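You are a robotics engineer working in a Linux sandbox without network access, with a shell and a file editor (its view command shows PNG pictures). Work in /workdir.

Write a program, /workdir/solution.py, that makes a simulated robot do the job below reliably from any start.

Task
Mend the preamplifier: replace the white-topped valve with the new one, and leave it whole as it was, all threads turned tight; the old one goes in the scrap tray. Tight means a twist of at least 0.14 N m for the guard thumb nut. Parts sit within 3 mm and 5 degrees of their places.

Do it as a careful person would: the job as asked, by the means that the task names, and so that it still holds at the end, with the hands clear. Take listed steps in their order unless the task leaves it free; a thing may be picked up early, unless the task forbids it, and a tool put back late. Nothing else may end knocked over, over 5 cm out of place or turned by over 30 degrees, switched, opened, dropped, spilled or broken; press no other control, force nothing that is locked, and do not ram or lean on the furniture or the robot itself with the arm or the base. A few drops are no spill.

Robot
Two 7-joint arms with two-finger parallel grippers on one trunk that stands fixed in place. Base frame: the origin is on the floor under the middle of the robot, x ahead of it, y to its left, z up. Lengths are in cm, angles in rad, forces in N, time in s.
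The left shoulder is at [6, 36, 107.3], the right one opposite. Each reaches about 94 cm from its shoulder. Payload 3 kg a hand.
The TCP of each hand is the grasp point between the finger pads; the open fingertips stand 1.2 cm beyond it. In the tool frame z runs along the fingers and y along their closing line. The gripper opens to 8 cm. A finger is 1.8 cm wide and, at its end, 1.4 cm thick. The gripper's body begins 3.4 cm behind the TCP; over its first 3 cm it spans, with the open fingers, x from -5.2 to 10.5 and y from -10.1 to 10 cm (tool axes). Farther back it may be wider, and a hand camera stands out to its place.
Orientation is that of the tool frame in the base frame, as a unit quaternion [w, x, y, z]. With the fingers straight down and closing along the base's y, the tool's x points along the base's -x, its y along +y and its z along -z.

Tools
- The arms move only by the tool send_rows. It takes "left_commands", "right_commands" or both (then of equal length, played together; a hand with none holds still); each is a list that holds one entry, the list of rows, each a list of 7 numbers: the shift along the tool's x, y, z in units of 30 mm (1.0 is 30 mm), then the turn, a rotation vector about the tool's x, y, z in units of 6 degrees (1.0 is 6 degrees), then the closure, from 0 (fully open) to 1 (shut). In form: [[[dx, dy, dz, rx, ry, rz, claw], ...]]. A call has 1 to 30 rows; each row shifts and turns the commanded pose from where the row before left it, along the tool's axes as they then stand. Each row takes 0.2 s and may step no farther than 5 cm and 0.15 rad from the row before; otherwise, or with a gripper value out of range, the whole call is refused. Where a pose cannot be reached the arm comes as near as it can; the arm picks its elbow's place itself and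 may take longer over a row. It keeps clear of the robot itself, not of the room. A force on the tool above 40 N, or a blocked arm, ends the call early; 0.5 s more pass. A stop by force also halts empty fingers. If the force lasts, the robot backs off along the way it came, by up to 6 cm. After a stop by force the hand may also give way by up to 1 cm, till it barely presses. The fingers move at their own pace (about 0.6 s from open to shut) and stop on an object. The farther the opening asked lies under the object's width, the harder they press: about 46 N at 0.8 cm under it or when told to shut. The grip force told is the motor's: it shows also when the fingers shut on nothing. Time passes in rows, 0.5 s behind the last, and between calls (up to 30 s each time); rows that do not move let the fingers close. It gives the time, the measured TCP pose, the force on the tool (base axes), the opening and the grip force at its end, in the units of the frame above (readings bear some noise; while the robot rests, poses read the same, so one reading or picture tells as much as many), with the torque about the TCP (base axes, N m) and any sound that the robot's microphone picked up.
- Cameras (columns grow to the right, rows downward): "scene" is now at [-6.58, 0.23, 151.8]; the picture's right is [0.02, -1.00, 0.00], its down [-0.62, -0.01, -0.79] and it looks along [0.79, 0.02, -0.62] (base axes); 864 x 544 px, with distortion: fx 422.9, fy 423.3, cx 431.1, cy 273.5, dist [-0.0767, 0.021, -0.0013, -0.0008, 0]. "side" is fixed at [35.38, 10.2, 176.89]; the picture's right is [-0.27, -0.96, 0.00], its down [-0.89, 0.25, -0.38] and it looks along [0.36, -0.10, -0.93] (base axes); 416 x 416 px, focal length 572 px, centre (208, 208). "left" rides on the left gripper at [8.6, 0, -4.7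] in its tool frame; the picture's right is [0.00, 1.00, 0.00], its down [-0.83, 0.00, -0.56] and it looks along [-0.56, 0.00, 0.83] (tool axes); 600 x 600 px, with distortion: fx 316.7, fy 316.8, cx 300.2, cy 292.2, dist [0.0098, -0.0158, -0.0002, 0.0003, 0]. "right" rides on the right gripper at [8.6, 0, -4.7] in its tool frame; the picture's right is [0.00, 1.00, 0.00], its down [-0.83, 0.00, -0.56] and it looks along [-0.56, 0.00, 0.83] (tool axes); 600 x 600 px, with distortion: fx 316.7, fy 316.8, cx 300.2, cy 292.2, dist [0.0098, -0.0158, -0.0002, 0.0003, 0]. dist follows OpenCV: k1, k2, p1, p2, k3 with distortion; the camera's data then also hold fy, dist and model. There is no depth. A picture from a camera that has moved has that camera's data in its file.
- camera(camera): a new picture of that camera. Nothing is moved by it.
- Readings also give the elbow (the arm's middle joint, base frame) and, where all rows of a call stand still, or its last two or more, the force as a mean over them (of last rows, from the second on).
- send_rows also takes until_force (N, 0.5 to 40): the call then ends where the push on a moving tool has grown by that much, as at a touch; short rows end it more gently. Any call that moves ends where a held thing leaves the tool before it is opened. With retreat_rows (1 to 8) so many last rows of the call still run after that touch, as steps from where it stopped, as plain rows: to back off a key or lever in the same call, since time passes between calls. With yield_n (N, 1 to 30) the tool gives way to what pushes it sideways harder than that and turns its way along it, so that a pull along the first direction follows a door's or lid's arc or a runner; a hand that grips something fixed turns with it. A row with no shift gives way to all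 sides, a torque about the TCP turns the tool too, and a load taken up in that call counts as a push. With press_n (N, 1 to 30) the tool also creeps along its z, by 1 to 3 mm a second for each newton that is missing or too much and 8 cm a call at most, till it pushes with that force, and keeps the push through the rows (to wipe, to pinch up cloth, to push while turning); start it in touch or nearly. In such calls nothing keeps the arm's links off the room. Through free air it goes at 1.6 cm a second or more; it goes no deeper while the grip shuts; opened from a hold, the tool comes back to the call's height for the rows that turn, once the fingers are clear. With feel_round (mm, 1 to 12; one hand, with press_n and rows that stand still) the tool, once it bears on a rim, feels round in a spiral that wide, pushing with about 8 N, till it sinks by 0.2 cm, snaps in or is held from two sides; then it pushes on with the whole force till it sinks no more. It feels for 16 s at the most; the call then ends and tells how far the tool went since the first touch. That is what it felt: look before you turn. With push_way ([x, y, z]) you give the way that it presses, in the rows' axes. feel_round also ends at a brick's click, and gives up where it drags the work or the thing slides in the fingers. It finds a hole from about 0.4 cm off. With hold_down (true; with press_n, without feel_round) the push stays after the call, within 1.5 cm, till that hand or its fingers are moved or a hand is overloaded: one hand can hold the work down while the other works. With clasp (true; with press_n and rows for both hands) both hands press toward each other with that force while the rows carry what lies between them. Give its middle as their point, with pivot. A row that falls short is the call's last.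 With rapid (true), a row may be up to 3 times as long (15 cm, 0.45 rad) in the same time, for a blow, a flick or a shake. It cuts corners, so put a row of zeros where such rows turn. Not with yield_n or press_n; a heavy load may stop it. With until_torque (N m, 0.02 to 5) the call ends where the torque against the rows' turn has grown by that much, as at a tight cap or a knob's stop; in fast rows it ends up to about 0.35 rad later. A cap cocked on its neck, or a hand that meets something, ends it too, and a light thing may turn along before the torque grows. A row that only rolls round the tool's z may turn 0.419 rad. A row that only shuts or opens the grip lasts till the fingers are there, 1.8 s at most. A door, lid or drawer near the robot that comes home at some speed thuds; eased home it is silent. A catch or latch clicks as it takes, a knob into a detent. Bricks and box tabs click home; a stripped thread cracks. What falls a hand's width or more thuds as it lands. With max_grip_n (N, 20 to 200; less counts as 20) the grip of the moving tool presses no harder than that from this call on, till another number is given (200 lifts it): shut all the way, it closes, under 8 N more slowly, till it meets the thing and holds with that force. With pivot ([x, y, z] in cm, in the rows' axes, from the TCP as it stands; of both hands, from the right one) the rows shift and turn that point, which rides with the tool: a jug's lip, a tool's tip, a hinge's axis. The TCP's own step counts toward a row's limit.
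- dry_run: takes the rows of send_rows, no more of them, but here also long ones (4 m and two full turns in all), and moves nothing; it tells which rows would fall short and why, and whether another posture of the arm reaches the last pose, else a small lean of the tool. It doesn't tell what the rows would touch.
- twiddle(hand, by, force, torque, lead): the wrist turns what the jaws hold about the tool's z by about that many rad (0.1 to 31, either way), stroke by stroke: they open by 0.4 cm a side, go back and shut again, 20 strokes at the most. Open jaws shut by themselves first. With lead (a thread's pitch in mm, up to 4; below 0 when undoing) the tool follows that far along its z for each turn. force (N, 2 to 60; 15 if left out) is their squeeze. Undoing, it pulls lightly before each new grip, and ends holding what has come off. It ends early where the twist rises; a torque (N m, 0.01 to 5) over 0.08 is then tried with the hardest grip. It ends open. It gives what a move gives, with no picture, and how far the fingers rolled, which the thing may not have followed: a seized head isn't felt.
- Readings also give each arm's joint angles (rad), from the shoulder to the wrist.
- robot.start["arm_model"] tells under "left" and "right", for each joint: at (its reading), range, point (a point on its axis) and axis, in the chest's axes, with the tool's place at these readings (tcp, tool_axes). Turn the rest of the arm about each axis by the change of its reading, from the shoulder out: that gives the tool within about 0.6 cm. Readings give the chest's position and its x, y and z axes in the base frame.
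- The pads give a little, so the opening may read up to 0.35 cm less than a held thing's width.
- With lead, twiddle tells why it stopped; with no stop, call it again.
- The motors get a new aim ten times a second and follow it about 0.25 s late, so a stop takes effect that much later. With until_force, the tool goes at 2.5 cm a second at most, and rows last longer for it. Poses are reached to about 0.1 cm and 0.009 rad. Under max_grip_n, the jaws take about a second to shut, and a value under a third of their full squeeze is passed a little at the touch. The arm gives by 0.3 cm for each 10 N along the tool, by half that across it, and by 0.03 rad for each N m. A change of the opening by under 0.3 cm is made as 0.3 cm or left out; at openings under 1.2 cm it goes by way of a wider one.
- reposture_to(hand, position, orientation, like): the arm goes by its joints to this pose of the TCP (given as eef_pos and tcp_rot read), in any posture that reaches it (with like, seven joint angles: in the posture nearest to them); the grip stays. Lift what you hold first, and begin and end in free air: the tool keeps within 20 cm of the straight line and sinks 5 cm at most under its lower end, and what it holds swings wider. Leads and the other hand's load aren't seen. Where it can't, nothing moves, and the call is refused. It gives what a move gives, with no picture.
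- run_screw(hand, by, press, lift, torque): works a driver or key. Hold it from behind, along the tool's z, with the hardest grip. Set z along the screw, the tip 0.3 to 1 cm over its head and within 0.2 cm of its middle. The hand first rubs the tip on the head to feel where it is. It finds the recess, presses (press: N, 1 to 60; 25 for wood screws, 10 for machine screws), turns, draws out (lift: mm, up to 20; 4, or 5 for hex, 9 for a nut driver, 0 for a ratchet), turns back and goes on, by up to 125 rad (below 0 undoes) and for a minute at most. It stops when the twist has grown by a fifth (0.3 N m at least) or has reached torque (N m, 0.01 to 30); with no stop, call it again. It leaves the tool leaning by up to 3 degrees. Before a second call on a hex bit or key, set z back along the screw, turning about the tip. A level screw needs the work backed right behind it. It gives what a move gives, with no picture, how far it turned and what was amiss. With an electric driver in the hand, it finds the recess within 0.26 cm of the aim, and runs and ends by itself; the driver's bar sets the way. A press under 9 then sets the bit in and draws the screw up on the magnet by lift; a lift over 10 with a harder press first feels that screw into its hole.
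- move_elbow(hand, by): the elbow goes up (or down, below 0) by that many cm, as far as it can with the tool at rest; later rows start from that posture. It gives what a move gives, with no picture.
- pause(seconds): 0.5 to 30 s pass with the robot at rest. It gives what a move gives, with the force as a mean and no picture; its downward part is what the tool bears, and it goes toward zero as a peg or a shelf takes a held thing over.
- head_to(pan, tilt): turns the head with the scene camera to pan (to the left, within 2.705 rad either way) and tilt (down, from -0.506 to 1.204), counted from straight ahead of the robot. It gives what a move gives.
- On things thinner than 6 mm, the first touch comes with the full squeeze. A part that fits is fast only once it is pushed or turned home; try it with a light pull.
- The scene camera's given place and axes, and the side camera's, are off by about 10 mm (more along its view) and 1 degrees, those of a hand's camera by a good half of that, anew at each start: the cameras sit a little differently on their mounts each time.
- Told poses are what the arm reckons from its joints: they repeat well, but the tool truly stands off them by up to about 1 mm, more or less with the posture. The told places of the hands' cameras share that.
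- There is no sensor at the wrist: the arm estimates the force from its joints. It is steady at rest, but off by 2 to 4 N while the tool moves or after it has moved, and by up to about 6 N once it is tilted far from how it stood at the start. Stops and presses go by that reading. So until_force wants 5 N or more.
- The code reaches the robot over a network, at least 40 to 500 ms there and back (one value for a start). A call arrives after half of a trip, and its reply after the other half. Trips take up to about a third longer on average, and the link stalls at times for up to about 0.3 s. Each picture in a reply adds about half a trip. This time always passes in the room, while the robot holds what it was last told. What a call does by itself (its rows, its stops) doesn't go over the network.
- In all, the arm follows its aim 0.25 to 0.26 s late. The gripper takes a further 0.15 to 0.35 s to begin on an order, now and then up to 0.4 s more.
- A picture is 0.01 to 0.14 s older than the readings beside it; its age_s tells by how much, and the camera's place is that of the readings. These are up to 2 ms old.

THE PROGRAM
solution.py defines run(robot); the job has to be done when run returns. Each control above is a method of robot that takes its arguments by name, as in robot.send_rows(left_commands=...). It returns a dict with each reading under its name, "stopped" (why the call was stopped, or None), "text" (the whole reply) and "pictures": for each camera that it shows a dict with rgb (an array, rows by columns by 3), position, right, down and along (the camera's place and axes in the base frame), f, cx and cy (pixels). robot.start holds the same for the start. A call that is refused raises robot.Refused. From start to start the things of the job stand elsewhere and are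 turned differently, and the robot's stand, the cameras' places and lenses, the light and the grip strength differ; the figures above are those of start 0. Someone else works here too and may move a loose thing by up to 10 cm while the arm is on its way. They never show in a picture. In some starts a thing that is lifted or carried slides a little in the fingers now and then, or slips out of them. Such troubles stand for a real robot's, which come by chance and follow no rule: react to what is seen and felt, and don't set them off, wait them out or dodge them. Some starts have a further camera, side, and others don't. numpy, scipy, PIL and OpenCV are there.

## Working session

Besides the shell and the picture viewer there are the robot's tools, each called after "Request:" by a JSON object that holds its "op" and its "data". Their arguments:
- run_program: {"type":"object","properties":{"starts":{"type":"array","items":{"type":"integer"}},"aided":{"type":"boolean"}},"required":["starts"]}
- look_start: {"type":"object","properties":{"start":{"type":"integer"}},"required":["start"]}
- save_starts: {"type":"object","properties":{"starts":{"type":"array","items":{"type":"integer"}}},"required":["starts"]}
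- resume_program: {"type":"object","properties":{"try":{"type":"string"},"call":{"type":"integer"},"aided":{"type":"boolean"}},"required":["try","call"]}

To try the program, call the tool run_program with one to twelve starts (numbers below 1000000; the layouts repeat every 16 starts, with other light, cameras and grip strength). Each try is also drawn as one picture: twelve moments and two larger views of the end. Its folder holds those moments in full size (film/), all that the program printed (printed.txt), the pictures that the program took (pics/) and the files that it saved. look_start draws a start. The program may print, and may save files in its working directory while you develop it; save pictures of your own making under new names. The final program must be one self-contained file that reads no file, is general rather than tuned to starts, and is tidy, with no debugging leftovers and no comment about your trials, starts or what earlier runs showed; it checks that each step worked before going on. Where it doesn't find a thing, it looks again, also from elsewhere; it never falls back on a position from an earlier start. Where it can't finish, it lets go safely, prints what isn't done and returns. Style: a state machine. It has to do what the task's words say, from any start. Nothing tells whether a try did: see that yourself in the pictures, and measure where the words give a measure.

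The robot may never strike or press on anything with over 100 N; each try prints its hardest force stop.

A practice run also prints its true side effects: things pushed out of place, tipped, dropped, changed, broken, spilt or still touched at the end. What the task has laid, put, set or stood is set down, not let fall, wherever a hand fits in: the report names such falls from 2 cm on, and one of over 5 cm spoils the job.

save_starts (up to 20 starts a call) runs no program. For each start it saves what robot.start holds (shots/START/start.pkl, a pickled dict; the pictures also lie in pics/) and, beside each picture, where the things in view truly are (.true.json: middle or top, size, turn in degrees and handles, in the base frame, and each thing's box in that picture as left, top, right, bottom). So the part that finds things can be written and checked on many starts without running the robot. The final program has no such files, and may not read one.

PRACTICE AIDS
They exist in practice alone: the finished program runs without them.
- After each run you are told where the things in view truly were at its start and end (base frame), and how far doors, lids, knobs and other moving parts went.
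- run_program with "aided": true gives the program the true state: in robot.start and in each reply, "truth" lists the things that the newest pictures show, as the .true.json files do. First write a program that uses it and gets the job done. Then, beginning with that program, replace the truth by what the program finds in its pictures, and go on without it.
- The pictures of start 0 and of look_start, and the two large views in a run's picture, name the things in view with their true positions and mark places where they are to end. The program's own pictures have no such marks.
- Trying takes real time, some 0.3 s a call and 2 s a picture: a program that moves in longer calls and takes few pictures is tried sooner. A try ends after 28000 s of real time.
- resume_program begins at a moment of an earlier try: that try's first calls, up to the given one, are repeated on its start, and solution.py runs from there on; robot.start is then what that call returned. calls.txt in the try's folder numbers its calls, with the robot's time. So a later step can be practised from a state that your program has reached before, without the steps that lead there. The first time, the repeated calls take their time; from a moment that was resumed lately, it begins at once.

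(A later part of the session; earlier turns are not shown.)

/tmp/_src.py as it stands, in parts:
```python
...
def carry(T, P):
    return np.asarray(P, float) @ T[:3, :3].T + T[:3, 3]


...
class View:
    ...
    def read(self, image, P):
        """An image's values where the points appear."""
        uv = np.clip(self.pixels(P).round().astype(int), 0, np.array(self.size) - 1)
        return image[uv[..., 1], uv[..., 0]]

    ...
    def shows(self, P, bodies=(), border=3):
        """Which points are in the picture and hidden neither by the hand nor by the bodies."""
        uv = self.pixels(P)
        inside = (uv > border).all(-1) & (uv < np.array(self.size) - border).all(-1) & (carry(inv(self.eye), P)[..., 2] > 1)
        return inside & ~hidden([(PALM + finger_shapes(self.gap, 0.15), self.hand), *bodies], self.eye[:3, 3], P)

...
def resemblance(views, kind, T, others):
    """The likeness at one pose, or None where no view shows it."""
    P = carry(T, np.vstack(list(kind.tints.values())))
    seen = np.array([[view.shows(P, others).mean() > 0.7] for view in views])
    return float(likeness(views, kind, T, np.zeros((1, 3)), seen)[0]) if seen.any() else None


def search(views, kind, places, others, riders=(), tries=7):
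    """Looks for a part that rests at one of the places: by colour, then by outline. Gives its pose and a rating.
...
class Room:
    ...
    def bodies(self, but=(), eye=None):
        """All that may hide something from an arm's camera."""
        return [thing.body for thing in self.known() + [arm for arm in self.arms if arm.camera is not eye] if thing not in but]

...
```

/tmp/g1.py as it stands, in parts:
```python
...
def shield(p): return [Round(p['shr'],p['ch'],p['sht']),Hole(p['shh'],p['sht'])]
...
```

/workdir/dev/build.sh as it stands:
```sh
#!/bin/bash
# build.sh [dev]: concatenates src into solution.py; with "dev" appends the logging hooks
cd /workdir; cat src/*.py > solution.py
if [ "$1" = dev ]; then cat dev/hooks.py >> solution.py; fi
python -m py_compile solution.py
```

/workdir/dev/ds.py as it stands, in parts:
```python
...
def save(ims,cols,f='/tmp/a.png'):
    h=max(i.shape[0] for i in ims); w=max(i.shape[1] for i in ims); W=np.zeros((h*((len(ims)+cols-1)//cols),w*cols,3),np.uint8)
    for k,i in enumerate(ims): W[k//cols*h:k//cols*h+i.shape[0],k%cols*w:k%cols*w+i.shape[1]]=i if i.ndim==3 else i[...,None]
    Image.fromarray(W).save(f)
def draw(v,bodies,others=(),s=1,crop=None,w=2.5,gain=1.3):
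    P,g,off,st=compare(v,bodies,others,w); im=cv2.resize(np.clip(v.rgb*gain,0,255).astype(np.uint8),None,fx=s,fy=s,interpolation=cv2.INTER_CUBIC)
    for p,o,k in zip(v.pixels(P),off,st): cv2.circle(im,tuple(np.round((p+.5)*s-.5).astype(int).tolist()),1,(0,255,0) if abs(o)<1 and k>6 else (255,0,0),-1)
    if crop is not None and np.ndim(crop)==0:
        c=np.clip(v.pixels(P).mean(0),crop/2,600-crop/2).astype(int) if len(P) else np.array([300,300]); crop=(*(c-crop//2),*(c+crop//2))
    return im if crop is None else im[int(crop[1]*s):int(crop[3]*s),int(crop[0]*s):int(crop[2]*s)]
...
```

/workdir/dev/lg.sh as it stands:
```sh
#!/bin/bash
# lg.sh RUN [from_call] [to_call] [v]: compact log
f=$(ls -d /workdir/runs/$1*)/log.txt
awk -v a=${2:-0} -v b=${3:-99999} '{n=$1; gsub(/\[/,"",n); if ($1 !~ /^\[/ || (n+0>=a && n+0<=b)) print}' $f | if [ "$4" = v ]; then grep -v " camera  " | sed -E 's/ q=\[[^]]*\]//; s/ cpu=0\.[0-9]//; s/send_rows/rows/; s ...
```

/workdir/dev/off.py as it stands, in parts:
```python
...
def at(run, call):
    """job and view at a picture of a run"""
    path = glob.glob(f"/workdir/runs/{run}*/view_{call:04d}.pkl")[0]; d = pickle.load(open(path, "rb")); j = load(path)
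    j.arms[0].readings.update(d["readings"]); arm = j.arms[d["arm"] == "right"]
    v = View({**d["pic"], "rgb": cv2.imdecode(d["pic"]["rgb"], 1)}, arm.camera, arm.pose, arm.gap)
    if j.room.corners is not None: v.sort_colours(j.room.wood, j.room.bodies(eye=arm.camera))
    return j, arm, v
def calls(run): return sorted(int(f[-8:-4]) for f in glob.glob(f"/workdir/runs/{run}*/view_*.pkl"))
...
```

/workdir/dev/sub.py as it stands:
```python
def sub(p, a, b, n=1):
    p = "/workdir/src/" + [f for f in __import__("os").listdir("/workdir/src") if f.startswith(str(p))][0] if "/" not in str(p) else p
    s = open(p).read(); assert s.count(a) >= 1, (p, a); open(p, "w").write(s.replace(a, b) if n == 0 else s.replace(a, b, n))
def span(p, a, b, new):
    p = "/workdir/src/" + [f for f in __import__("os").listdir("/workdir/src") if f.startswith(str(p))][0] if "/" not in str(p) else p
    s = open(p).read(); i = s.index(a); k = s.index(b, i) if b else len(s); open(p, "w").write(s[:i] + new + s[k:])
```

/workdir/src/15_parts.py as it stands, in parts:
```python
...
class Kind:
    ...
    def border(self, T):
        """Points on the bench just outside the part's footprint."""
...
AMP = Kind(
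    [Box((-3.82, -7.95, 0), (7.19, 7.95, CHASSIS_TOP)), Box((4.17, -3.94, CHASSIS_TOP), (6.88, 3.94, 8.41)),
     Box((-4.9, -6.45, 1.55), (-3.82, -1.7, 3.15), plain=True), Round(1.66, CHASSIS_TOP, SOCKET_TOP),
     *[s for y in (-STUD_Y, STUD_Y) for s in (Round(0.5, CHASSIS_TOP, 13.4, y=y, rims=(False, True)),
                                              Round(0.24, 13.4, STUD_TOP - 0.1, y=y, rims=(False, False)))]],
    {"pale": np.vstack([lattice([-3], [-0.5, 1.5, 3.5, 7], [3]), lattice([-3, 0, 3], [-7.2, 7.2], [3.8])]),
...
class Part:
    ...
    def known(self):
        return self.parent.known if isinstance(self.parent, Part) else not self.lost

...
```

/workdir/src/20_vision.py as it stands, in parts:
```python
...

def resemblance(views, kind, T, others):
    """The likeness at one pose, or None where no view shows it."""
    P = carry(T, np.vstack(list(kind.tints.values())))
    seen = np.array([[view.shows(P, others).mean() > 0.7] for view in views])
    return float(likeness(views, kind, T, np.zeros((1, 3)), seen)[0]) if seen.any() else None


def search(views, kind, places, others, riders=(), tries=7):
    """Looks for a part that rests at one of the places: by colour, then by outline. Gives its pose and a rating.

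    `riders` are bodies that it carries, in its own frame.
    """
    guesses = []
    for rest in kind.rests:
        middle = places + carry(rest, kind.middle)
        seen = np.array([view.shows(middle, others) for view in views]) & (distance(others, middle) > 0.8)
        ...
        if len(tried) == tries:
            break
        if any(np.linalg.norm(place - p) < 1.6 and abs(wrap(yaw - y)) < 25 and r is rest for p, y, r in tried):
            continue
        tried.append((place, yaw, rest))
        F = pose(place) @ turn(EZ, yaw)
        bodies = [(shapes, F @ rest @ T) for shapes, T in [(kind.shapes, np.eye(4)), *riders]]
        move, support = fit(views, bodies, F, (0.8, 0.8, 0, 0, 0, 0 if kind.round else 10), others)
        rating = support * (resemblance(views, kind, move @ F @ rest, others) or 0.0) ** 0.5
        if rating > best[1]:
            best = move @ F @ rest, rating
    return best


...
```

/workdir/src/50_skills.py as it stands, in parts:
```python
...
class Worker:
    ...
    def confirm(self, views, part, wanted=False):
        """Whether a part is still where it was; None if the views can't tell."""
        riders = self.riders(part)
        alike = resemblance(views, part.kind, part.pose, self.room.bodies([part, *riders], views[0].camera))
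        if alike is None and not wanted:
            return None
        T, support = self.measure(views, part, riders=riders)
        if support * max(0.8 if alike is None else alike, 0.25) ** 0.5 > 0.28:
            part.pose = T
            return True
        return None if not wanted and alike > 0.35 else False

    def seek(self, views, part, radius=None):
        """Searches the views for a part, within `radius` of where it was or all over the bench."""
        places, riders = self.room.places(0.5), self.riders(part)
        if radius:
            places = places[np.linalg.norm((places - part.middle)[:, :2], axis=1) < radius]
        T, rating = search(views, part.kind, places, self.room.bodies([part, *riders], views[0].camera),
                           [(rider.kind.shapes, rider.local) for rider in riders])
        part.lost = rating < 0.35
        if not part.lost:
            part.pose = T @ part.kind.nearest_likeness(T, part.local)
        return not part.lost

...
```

```bash
cd /workdir; dev/lg.sh 024 0 125 | head -70
```

```text
[54 89s] STATE UNDO_NUTS
[54 89s] choose left nut ('left', array([0. , 0. , 1.45]), array([ 0., 0., -1.]))
[58 104s] measure preamplifier sup=0.56 d=[ 0.11 -0.09 0. ] at [76.12 15.05 80. ] 0.13 
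[58 104s] measure holder sup=0.64 d=[ 0.08 -0.1 0. ] at [83.98 28.72 80. ] 6.20 ERR [ 0.08 0.02 -0. ] yaw 6.2/-83.0 tilt 0.0/0
[58 104s] measure left nut sup=0.84 d=[-0.04 -0.01 0. ] at [76.07 20.64 94.4 ] 0.13 ERR [-0.03 0.04 0.05] yaw 0.1/-90.0 tilt 0.0/0
[61 108s] measure left nut sup=0.53 d=[-0.11 -0.03 0. ] at [75.96 20.61 94.4 ] 0.13 ERR [-0.14 0.01 0.05] yaw 0.1/-90.0 tilt 0.0/0
[69 308s] hold left nut sup=0.72 move=[-0.14 -0. -0.01] -0.8 belief ERR [-0.08 -0.01 -0.08] yaw -100.2/167.0 tilt 1.3/2 fit ERR [-0.22 -0.01 -0.08] yaw -100.2/167.0 tilt 2.1/2
[71 313s] hold left nut sup=0.71 move=[-0.15 0. -0.02] -0.8 belief ERR [-0.06 -0.03 -0.07] yaw -99.9/167.0 tilt 0.4/1 fit ERR [-0.22 -0.03 -0.09] yaw -99.9/167.0 tilt 1.2/1
[73 318s] let go left nut [76.4 38.09 80.07] [76.4 38.09 80. ]
[75 320s] choose right nut ('left', array([0. , 0. , 1.45]), array([ 0., 0., -1.]))
[78 326s] measure preamplifier sup=0.72 d=[0.07 0.07 0. ] at [76.19 15.12 80. ] 0.01 
[78 326s] measure right nut sup=0.86 d=[0.01 0. 0. ] at [76.2 9.52 94.4 ] 0.01 ERR [0.1 0.12 0.05] yaw 0.0/-90.0 tilt 0.0/0
[80 329s] measure right nut sup=0.44 d=[0.07 0.13 0. ] at [76.27 9.65 94.4 ] 0.01 ERR [0.17 0.25 0.05] yaw 0.0/-90.0 tilt 0.0/0
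[89 534s] hold right nut sup=0.74 move=[-0.21 0. -0.09] 1.3 belief ERR [-0.05 -0.02 0.06] yaw 28.3/125.0 tilt 2.1/4 fit ERR [-0.25 -0.02 -0.03] yaw 28.3/125.0 tilt 3.4/4
[91 540s] hold right nut sup=0.77 move=[-0.17 0. -0.16] 1.7 belief ERR [-0.05 -0. 0.04] yaw -16.6/80.0 tilt 0.1/2 fit ERR [-0.2 -0. -0.12] yaw -16.6/80.0 tilt 1.6/2
[91 540s] measure left nut sup=0.77 d=[0.12 0.02 0. ] at [76.53 38.12 80. ] -100.22 ERR [0.13 0.02 0.05] yaw -100.2/167.0 tilt 0.0/0
[93 544s] let go right nut [76.42 44.06 79.97] [76.42 44.06 80. ]
[95 547s] STATE LIFT_PLATE
[95 547s] choose guard plate ('left', array([0. , 0. , 1.35]), array([ 0., 0., -1.]))
[98 554s] measure preamplifier sup=0.45 d=[-0.04 -0.09 0. ] at [76.15 15.03 80. ] -0.13 
[98 554s] NOT CONFIRMED preamplifier
[98 554s] seek preamplifier False
[98 554s] TROUBLE LIFT_PLATE: not where it was: the preamplifier
[103 564s] measure holder sup=0.70 d=[0.12 0.01 0. ] at [84.09 28.73 80. ] 7.14 
[103 564s] measure left nut sup=0.92 d=[-0.01 0.04 0. ] at [76.52 38.16 80. ] -100.22 ERR [0.12 0.06 0.05] yaw -100.2/167.0 tilt 0.0/0
[103 564s] measure right nut sup=0.86 d=[0.09 0.08 0. ] at [76.51 44.14 80. ] -16.72 ERR [0.11 0.14 0.05] yaw -16.7/80.0 tilt 0.0/0
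[103 564s] seek preamplifier True [76.32 14.85 80. ] 
[103 564s] STATE LIFT_PLATE
[103 564s] choose guard plate ('left', array([0. , 0. , 1.35]), array([ 0., 0., -1.]))
[107 572s] measure preamplifier sup=0.44 d=[-0.25 0.05 0. ] at [76.07 14.9 80. ] 0.03 
[107 572s] NOT CONFIRMED preamplifier
[107 572s] seek preamplifier False
[107 572s] TROUBLE LIFT_PLATE: not where it was: the preamplifier
[112 583s] measure holder sup=0.69 d=[ 0.02 -0.01 0. ] at [84.11 28.72 80. ] 7.47 
[112 583s] measure left nut sup=0.90 d=[ 0.02 -0.01 0. ] at [76.54 38.16 80. ] -100.22 ERR [0.14 0.06 0.05] yaw -100.2/167.0 tilt 0.0/0
[112 583s] measure right nut sup=0.88 d=[ 0.03 -0.01 0. ] at [76.54 44.14 80. ] -16.72 ERR [0.14 0.14 0.05] yaw -16.7/80.0 tilt 0.0/0
[112 583s] seek preamplifier True [76.36 14.82 80. ] 
[112 583s] STATE LIFT_PLATE
[112 583s] choose guard plate ('left', array([0. , 0. , 1.35]), array([ 0., 0., -1.]))
[116 591s] measure preamplifier sup=0.46 d=[-0.29 0.07 0. ] at [76.08 14.89 80. ] 0.03 
[116 591s] NOT CONFIRMED preamplifier
[116 591s] seek preamplifier False
[116 591s] TROUBLE LIFT_PLATE: not where it was: the preamplifier
[121 601s] measure holder sup=0.67 d=[-0. 0.02 0. ] at [84.11 28.74 80. ] 7.56 
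[121 601s] measure left nut sup=0.92 d=[-0.01 0.02 0. ] at [76.53 38.18 80. ] -100.22 ERR [0.13 0.08 0.05] yaw -100.2/167.0 tilt 0.0/0
[121 601s] measure right nut sup=0.88 d=[-0.02 0.02 0. ] at [76.52 44.16 80. ] -16.72 ERR [0.12 0.16 0.05] yaw -16.7/80.0 tilt 0.0/0
[121 601s] seek preamplifier True [76.33 14.85 80. ] 
[121 601s] STATE LIFT_PLATE
[121 601s] choose guard plate ('left', array([0. , 0. , 1.35]), array([ 0., 0., -1.]))
```

```bash
cd /workdir; cat dev/ds.py | sed -n 1,60p; cat > /tmp/t.py <<'E'
exec(open("/workdir/dev/off.py").read())
print(calls("024")[:30])
j, arm, v = at("024", 98)
riders = j.riders(j.amp)
others = j.room.bodies([j.amp, *riders], arm.camera)
for tint, P in AMP.tints.items():
    P = carry(j.amp.pose, P); print(tint, v.read(v.tints[tint], P), v.shows(P, others), v.shows(P, [r.body for r in riders]))
print(resemblance([v], AMP, j.amp.pose, others))
E
OMP_NUM_THREADS=1 python /tmp/t.py
```

```text
# dataset access (dev only)
import glob,json,os
from PIL import Image
np.set_printoptions(suppress=True,precision=2,linewidth=170)
def edges_near(v,uv,n,w): return nearest_edges(slopes(v,uv,n,w)) if len(uv) else (np.zeros(0),np.zeros(0))
def compare(v,bodies,others,w):
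    P,uv,n,g=outline(v,bodies,others); return (P,g,*edges_near(v,uv,n,w))
def pic(path):
    path=path.replace('.png','').replace('.json','')
    d=json.load(open(path+'.json')); d['rgb']=np.array(Image.open(path+'.png').convert('RGB')); return d
class Cam:
    def __init__(s): s.fix=np.eye(4)
def survey(n):
    d=glob.glob(f'/workdir/runs/01[678]_start{n}')[0]; D=json.load(open(d+'/data.json'))
    fs=sorted(f for f in glob.glob(d+'/pics/*.png') if '/000_' not in f); cams={'left':Camera(),'right':Camera()}; out={}
    for f,(tag,h,T,gap) in zip(fs,D['log']):
        out.setdefault(tag+(h[0] if tag=='cal' else ''),[]).append(View(pic(f),cams[h],np.array(T),gap))
    return out,D['seen'],cams
def save(ims,cols,f='/tmp/a.png'):
    h=max(i.shape[0] for i in ims); w=max(i.shape[1] for i in ims); W=np.zeros((h*((len(ims)+cols-1)//cols),w*cols,3),np.uint8)
    for k,i in enumerate(ims): W[k//cols*h:k//cols*h+i.shape[0],k%cols*w:k%cols*w+i.shape[1]]=i if i.ndim==3 else i[...,None]
    Image.fromarray(W).save(f)
def draw(v,bodies,others=(),s=1,crop=None,w=2.5,gain=1.3):
    P,g,off,st=compare(v,bodies,others,w); im=cv2.resize(np.clip(v.rgb*gain,0,255).astype(np.uint8),None,fx=s,fy=s,interpolation=cv2.INTER_CUBIC)
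    for p,o,k in zip(v.pixels(P),off,st): cv2.circle(im,tuple(np.round((p+.5)*s-.5).astype(int).tolist()),1,(0,255,0) if abs(o)<1 and k>6 else (255,0,0),-1)
    if crop is not None and np.ndim(crop)==0:
        c=np.clip(v.pixels(P).mean(0),crop/2,600-crop/2).astype(int) if len(P) else np.array([300,300]); crop=(*(c-crop//2),*(c+crop//2))
    return im if crop is None else im[int(crop[1]*s):int(crop[3]*s),int(crop[0]*s):int(crop[2]*s)]
def dimfit(cases,par,free,widths=(3,2,2),damp=5):
    """cases: [(view, par->bodies, others)]; numeric fit of shape parameters"""
    for w in widths:
        Js=[];rs=[];ws=[]
        for v,f,others in cases:
            def pts(p):
                out=[]
                for sh,T in f(p):
                    loc=carry(inv(T),v.eye[:3,3])
                    for s in sh:
                        for P,D in s.outline(loc,.3): out.append((carry(T,P),D@T[:3,:3].T))
                return out
            A=pts(par); P=np.vstack([a[0] for a in A]); D=np.vstack([a[1] for a in A]); ok=v.shows(P,[*f(par),*others],6)
            if ok.sum()<3: continue
            uv=v.pixels(P[ok]); n=unit(v.pixels(P[ok]+.01*D[ok])-uv)[:,::-1]*(1,-1); off,st=edges_near(v,uv,n,w); J=[]
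            for k in free:
                B=pts({**par,k:par[k]+1e-5}); P2=np.vstack([b[0] if a[0].shape==b[0].shape else a[0] for a,b in zip(A,B)])
                J.append(((v.pixels(P2[ok])-uv)*n).sum(1)/1e-5)
            Js.append(np.array(J).T); rs.append(off); ws.append(np.clip((st-4)/10,0,1))
        J=np.vstack(Js);r=np.concatenate(rs);w0=np.concatenate(ws);x=np.zeros(len(free))
        for it in range(8):
            W=w0/(1+((r-J@x)*(1 if it else .4)/max(.45,w/5))**2)**2
            x=np.linalg.solve(J.T@(J*W[:,None])+np.eye(len(free))*damp,J.T@(W*r))
        for k,d in zip(free,x): par[k]+=d
    return np.median(np.abs(r-J@x)[w0>.5])
[58, 61, 69, 71, 78, 80, 89, 91, 98, 100, 103, 107, 109, 112, 116, 118, 121, 126, 128, 131, 135, 137, 140, 144, 146, 150, 154, 156, 159, 163]
pale [0.   0.   0.   1.   0.   1.   0.   1.   0.   0.86] [ True  True  True  True  True  True  True  True  True  True] [False False False  True False  True False  True False  True]
grey [1. 1. 1.] [ True  True  True] [ True  True  True]
0.26262401884751513
```

```bash
cd /workdir; cat >> /tmp/t.py <<'E'
ims=[]
for c in (58,61,78,80,98,91):
    j, arm, v = at("024", c)
    ims.append(draw(v, [p.body for p in j.room.known()], s=1))
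save(ims,3)
E
OMP_NUM_THREADS=1 python /tmp/t.py
```

```text
[58, 61, 69, 71, 78, 80, 89, 91, 98, 100, 103, 107, 109, 112, 116, 118, 121, 126, 128, 131, 135, 137, 140, 144, 146, 150, 154, 156, 159, 163]
pale [0.   0.   0.   1.   0.   1.   0.   1.   0.   0.86] [ True  True  True  True  True  True  True  True  True  True] [False False False  True False  True False  True False  True]
grey [1. 1. 1.] [ True  True  True] [ True  True  True]
0.26262401884751513
```

View /tmp/a.png

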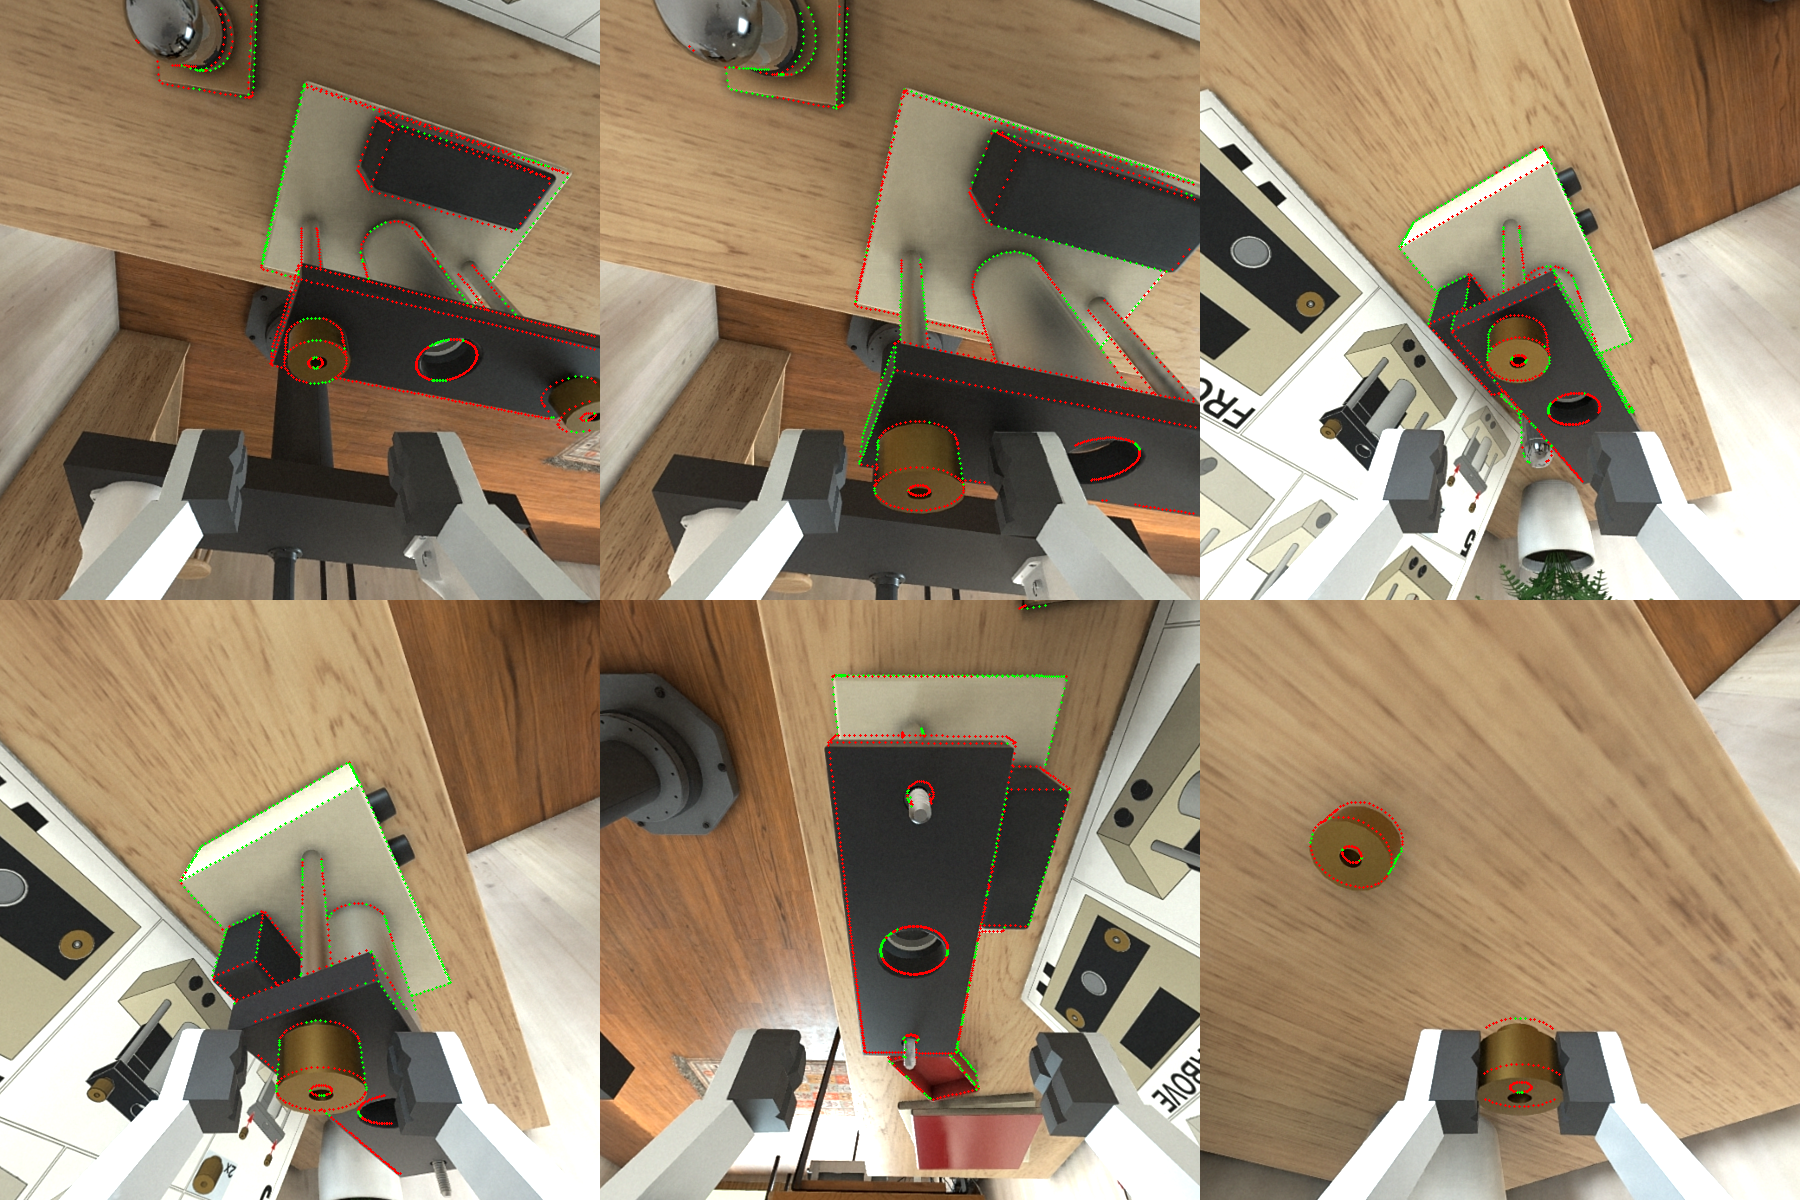

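```bash
cd /workdir; cat > /tmp/e.py <<'E'
exec(open("dev/sub.py").read())
span(20, "def resemblance(", "def search(", '''def resemblance(views, kind, T, others, riders=()):
    """The likeness at one pose, from the points that show; None where no view shows most of the part."""
    groups = [(tint, carry(T, P), 0.0) for tint, P in kind.tints.items()]
    views = [view for view in views if view.shows(np.vstack([P for _, P, _ in groups]), others).mean() > 0.7]
    score = 1.0
    for tint, P, floor in groups + [("wood", kind.border(T), 0.35)] if views else ():
        shown = np.concatenate([view.read(view.tints[tint], P[view.shows(P, [*others, *riders])]) for view in views])
        score *= floor + (1 - floor) * (float(shown.mean()) if len(shown) else 0.8)
    return score if views else None


''')
sub(20, '''        rating = support * (resemblance(views, kind, move @ F @ rest, others) or 0.0) ** 0.5
''', '''        alike = resemblance(views, kind, move @ F @ rest, others, [(shapes, move @ T) for shapes, T in bodies[1:]])
        rating = support * (alike or 0.0) ** 0.5
''')
sub(50, '''self.room.bodies([part, *riders], views[0].camera))
        if alike''', '''self.room.bodies([part, *riders], views[0].camera),
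                            [rider.body for rider in riders])
        if alike''')
E
python /tmp/e.py; dev/build.sh dev; echo /workdir/runs/024_start3/state_0095.pkl > dev/resume.txt; sed -n '93,97p' runs/024_start3/calls.txt
```

```text
93 544.2 s send_rows
94 545.5 s send_rows
95 547.1 s send_rows
96 548.4 s send_rows
97 553.5 s send_rows
```

Request:
{"op": "resume_program", "data": {"try": "024_start3", "call": 95, "aided": true}}

```text
start 3: the program ran to its end; ended at 885 s after 178 calls; force stops 0; side effects: none; picture: runs/025_start3/film.png
truly, at the start (base frame, cm): guard plate middle [76.1, 15.0, 93.9], turned -90.0 degrees; valve middle [74.5, 40.7, 81.5], turned -75.0 degrees; valve shield middle [76.1, 15.0, 88.8], turned -90.0 degrees; guard thumb nut middle [76.1, 20.6, 95.1], turned -90.0 degrees; guard thumb nut middle [76.1, 9.4, 95.1], turned -90.0 degrees; white-topped valve middle [76.1, 15.0, 88.7], turned -90.0 degrees; scrap tray top [80.2, -20.0, 80.4], turned -61.0 degrees; scrap tray middle [80.2, -20.0, 81.2], turned -61.0 degrees; pencil middle [97.3, -13.4, 88.9], turned -29.0 degrees
truly, at the end (base frame, cm): guard plate middle [72.5, -5.6, 80.5], turned -90.0 degrees; valve middle [83.9, 28.7, 84.7], turned 119.0 degrees; valve shield middle [74.3, 30.3, 84.3], turned -89.0 degrees; guard thumb nut middle [76.4, 38.1, 80.7], turned 167.0 degrees; guard thumb nut middle [76.4, 44.0, 80.7], turned 80.0 degrees; white-topped valve middle [79.8, -20.2, 81.9], turned -153.0 degrees; scrap tray top [80.2, -20.0, 80.4], turned -61.0 degrees
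truly, parts that move: top sideboard drawer slides from 0 (shut) to 308 (open) mm: 0 at the start, 0 to 0 on the way, 0 at the end; left sideboard door turns from 0 (shut) to 108 (open) degrees: 0 at the start, 0 to 0 on the way, 0 at the end
Trying to fit the new valve: not where it was: the shield
Trying to fit the new valve: not to be found: the shield
Trying to fit the new valve: not to be found: the shield
Trying to fit the new valve: not to be found: the shield
Trying to fit the new valve: not to be found: the shield
Trying to fit the new valve: not to be found: the shield
Trying to fit the new valve: not where it was: the shield
Trying to fit the new valve: not to be found: the shield
Not done: fit the new valve; put the shield back; put the guard plate back; tighten the thumb nuts; check the work
```

```bash
cd /workdir; dev/lg.sh 025 0 185 | head -90
```

```text
[95 547s] STATE LIFT_PLATE
[95 547s] choose guard plate ('left', array([0. , 0. , 1.35]), array([ 0., 0., -1.]))
[98 554s] measure preamplifier sup=0.37 d=[-0.11 -0.08 0. ] at [76.08 15.04 80. ] 0.06 
[98 554s] measure guard plate sup=0.52 d=[-0. -0.17 0. ] at [76.08 14.87 93.42] 0.04 ERR [ 0.08 -0.13 0.01] yaw 0.0/-90.0 tilt 0.0/0
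[101 558s] measure guard plate sup=0.37 d=[-0.08 -0.15 0. ] at [76. 14.72 93.42] -0.12 ERR [ 0. -0.28 0.01] yaw -0.1/-90.0 tilt 0.0/0
[106 565s] hold guard plate sup=0.64 move=[ 0.33 -0. -0.15] 0.3 belief ERR [-0.26 0.07 -0.05] yaw 0.2/-90.0 tilt 0.2/1 fit ERR [ 0.08 0.07 -0.2 ] yaw 0.2/-90.0 tilt 0.4/1
[108 569s] hold guard plate sup=0.67 move=[ 0.39 0. -0.19] 0.3 belief ERR [-0.34 -0.01 -0.01] yaw 0.2/-90.0 tilt 0.2/0 fit ERR [ 0.06 -0.01 -0.2 ] yaw 0.2/-90.0 tilt 0.5/0
[110 574s] let go guard plate [72.47 -5.94 80.01] [72.47 -5.94 80. ]
[112 577s] STATE LIFT_SHIELD
[112 577s] choose shield ('left', array([0., 0., 8.]), array([ 0., 0., -1.]))
[115 582s] measure preamplifier sup=0.60 d=[0.06 0.01 0. ] at [76.14 15.05 80. ] -0.03 
[115 582s] measure guard plate sup=0.98 d=[0.11 0.29 0. ] at [72.57 -5.65 80. ] -0.01 ERR [ 0.07 -0.05 -0.01] yaw -0.0/-90.0 tilt 0.0/0
[115 582s] measure shield sup=0.73 d=[-0.01 -0.01 0. ] at [76.14 15.04 84.45] -0.03 ERR [ 0.04 0.04 -0.02] yaw -0.0/-90.0 tilt 0.0/0
[117 585s] measure shield sup=0.27 d=[ 0.15 -0.18 0. ] at [76.29 14.87 84.45] -0.03 ERR [ 0.19 -0.13 -0.02] yaw -0.0/-90.0 tilt 0.0/0
[119 588s] NOTE heard: pop
[122 593s] hold shield sup=0.58 move=[ 0.37 0. -0.33] -0.3 belief ERR [-0.19 0.05 0.16] yaw -0.1/-90.0 tilt 0.4/0 fit ERR [ 0.17 0.05 -0.17] yaw -0.1/-90.0 tilt 0.5/0
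[124 598s] hold shield sup=0.44 move=[ 0.33 0. -0.33] -0.6 belief ERR [-0.21 -0. 0.15] yaw -0.3/-90.0 tilt 0.4/0 fit ERR [ 0.08 -0. -0.18] yaw -0.3/-90.0 tilt 0.5/0
[124 598s] measure holder sup=0.67 d=[ 0.19 -0.05 0. ] at [84.16 28.67 80. ] 7.27 ERR [ 0.26 -0.03 -0. ] yaw 7.3/-83.0 tilt 0.0/0
[124 598s] measure left nut sup=0.56 d=[-0.04 0.03 0. ] at [76.49 38.15 80. ] -100.22 ERR [0.09 0.05 0.05] yaw -100.2/167.0 tilt 0.0/0
[126 603s] let go shield [74.4 30.11 79.9 ] [74.4 30.11 80. ]
[128 606s] STATE SCRAP_VALVE
[128 606s] choose old valve ('left', array([0. , 0. , 6.1]), array([ 0., 0., -1.]))
[131 610s] measure preamplifier sup=0.55 d=[0.13 0. 0. ] at [76.27 15.05 80. ] 0.43 
[131 610s] measure guard plate sup=0.95 d=[-0. -0.03 0. ] at [72.57 -5.68 80. ] -0.00 ERR [ 0.07 -0.08 -0.01] yaw -0.0/-90.0 tilt 0.0/0
[131 610s] measure old valve sup=0.65 d=[ 0.04 -0.12 0. ] at [76.31 14.94 84.6 ] 0.43 ERR [ 0.21 -0.06 -0. ] yaw 0.4/-90.0 tilt 0.0/0
[134 615s] measure old valve sup=0.50 d=[-0.17 0.01 0. ] at [76.14 14.95 84.6 ] 0.43 ERR [ 0.04 -0.05 -0. ] yaw 0.4/-90.0 tilt 0.0/0
[137 620s] NOTE heard: pop
[139 622s] hold old valve sup=0.49 move=[ 0.06 0. -0.11] -0.7 belief ERR [-0.02 -0.01 0. ] yaw 0.2/-90.0 tilt 0.1/0 fit ERR [ 0.01 -0.01 -0.11] yaw 0.2/-90.0 tilt 0.7/0
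[143 632s] hold old valve sup=0.61 move=[ 0.12 -0. -0.22] 0.7 belief ERR [0. 0.04 0.03] yaw 90.0/-136.0 tilt 35.3/35 fit ERR [ 0.15 0.04 -0.19] yaw 90.0/-136.0 tilt 34.5/35
[148 642s] hold old valve sup=0.53 move=[ 0.1 -0. 0.02] -0.1 belief ERR [ 0.04 -0.03 -0.01] yaw 90.4/-136.0 tilt 35.3/35 fit ERR [ 0.14 -0.03 0. ] yaw 90.4/-136.0 tilt 35.2/35
[151 649s] hold old valve sup=0.38 move=[-0.08 0. 0.11] 2.2 belief ERR [-0.01 -0.03 -0.08] yaw -61.8/-165.0 tilt 102.0/102 fit ERR [-0.07 -0.03 0.1 ] yaw -61.8/-165.0 tilt 104.2/102
[151 649s] measure scrap tray sup=0.57 d=[-0.17 0.12 0. ] at [ 80.14 -19.84 80. ] 118.31 ERR [-0.06 0.16 -0. ] yaw 118.3/-61.0 tilt 0.0/0
[153 654s] let go old valve [ 82.02 -23.32 83.8 ] None
[155 657s] STATE FIT_VALVE
[159 666s] measure holder sup=0.71 d=[-0.12 0.07 0. ] at [84.05 28.74 80. ] 7.69 ERR [ 0.15 0.04 -0. ] yaw 7.7/-83.0 tilt 0.0/0
[159 666s] measure left nut sup=0.60 d=[-0.08 0.06 0. ] at [76.41 38.21 80. ] -100.22 ERR [0.01 0.11 0.05] yaw -100.2/167.0 tilt 0.0/0
[159 666s] measure new valve sup=0.62 d=[-0.06 0.02 0. ] at [83.98 28.75 80.6 ] -52.31 ERR [ 0.08 0.05 -0. ] yaw -52.3/119.0 tilt 0.0/0
[162 670s] measure holder sup=0.76 d=[-0.02 0.03 0. ] at [84.02 28.76 80. ] 7.45 ERR [ 0.12 0.06 -0. ] yaw 7.5/-83.0 tilt 0.0/0
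[162 670s] measure shield sup=0.52 d=[-0.21 0.45 0. ] at [74.19 30.55 80. ] -0.10 ERR [-0.11 0.25 0.03] yaw -0.1/-89.0 tilt 0.0/0
[162 670s] measure left nut sup=0.92 d=[-0.04 0.06 0. ] at [76.38 38.27 80. ] -100.22 ERR [-0.02 0.17 0.05] yaw -100.2/167.0 tilt 0.0/0
[162 670s] measure right nut sup=1.00 d=[-0.06 0.2 0. ] at [76.36 44.26 80. ] -16.72 ERR [-0.04 0.26 0.05] yaw -16.7/80.0 tilt 0.0/0
[162 670s] measure new valve sup=0.56 d=[-0.01 -0.01 0. ] at [83.95 28.77 80.6 ] -52.55 ERR [ 0.05 0.07 -0. ] yaw -52.5/119.0 tilt 0.0/0
[165 676s] measure holder sup=0.61 d=[ 0.02 -0.09 0. ] at [84.04 28.68 80. ] 7.63 ERR [ 0.14 -0.02 -0. ] yaw 7.6/-83.0 tilt 0.0/0
[165 676s] measure shield sup=0.38 d=[ 0.03 -0.33 0. ] at [74.22 30.23 80. ] -0.10 ERR [-0.08 -0.07 0.03] yaw -0.1/-89.0 tilt 0.0/0
[165 676s] NOT CONFIRMED shield
[165 676s] seek shield False
[165 676s] TROUBLE FIT_VALVE: not where it was: the shield
[170 686s] measure preamplifier sup=0.68 d=[ 0.07 -0.14 0. ] at [76.34 14.92 80. ] 0.17 
[170 686s] measure holder sup=0.45 d=[0.09 0.08 0. ] at [84.13 28.76 80. ] 7.87 
[170 686s] measure left nut sup=0.91 d=[ 0.17 -0.09 0. ] at [76.54 38.18 80. ] -100.22 ERR [0.14 0.08 0.05] yaw -100.2/167.0 tilt 0.0/0
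[170 686s] measure right nut sup=0.89 d=[ 0.17 -0.1 0. ] at [76.54 44.16 80. ] -16.72 ERR [0.14 0.16 0.05] yaw -16.7/80.0 tilt 0.0/0
[170 686s] seek shield False
[170 686s] seek shield False
[175 694s] measure preamplifier sup=0.65 d=[-0.12 0.09 0. ] at [76.22 15.01 80. ] 0.27 
[175 694s] measure scrap tray sup=0.72 d=[ 0.22 -0.18 0. ] at [ 80.36 -20.02 80. ] 118.35 
[175 694s] measure holder sup=0.66 d=[ 0. -0.01 0. ] at [84.13 28.75 80. ] 7.24 ERR [ 0.23 0.05 -0. ] yaw 7.2/-83.0 tilt 0.0/0
[175 694s] measure guard plate sup=0.73 d=[-0.13 -0.02 0. ] at [72.44 -5.7 80. ] -0.49 ERR [-0.06 -0.1 -0.01] yaw -0.5/-90.0 tilt 0.0/0
[175 694s] measure left nut sup=0.88 d=[-0.04 0.02 0. ] at [76.5 38.2 80. ] -100.22 ERR [0.1 0.1 0.05] yaw -100.2/167.0 tilt 0.0/0
[175 694s] measure right nut sup=0.95 d=[-0.04 0. 0. ] at [76.5 44.16 80. ] -16.72 ERR [0.1 0.16 0.05] yaw -16.7/80.0 tilt 0.0/0
[175 694s] seek shield False
[175 694s] seek shield False
[179 702s] measure preamplifier sup=0.65 d=[ 0. -0. 0.] at [76.22 15.01 80. ] 0.13 
[179 702s] measure scrap tray sup=0.75 d=[ 0. -0.01 0. ] at [ 80.37 -20.03 80. ] 118.40 
[179 702s] measure holder sup=0.65 d=[ 0.02 -0.01 0. ] at [84.15 28.75 80. ] 7.29 ERR [ 0.25 0.05 -0. ] yaw 7.3/-83.0 tilt 0.0/0
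[179 702s] measure guard plate sup=0.76 d=[ 0.02 -0. 0. ] at [72.46 -5.7 80. ] -0.43 ERR [-0.04 -0.1 -0.01] yaw -0.4/-90.0 tilt 0.0/0
[179 702s] measure left nut sup=0.88 d=[ 0.02 -0.02 0. ] at [76.53 38.18 80. ] -100.22 ERR [0.13 0.08 0.05] yaw -100.2/167.0 tilt 0.0/0
[179 702s] measure right nut sup=0.91 d=[ 0.03 -0. 0. ] at [76.53 44.16 80. ] -16.72 ERR [0.13 0.16 0.05] yaw -16.7/80.0 tilt 0.0/0
[179 702s] seek shield False
[179 702s] seek shield False
[179 702s] TROUBLE FIT_VALVE: not to be found: the shield
[185 716s] measure preamplifier sup=0.68 d=[ 0.14 -0.1 0. ] at [76.35 14.91 80. ] 0.12 
[185 716s] measure holder sup=0.51 d=[0.02 0.01 0. ] at [84.17 28.75 80. ] 7.66 
[185 716s] measure left nut sup=0.91 d=[ 0.03 -0. 0. ] at [76.56 38.18 80. ] -100.22 ERR [0.16 0.08 0.05] yaw -100.2/167.0 tilt 0.0/0
[185 716s] measure right nut sup=0.88 d=[ 0.02 -0.01 0. ] at [76.55 44.16 80. ] -16.72 ERR [0.15 0.16 0.05] yaw -16.7/80.0 tilt 0.0/0
[185 716s] seek shield False
[185 716s] seek shield False
```

```bash
cd /workdir; cat > /tmp/t.py <<'E'
exec(open("/workdir/dev/off.py").read())
ims=[]
for c in (101,117,122,162,165,170):
    j, arm, v = at("025", c)
    j.shield.lost = False
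    ims.append(draw(v, [p.body for p in j.room.known()], s=1))
save(ims,3)
E
OMP_NUM_THREADS=1 python /tmp/t.py
```

```text
(no output)
```

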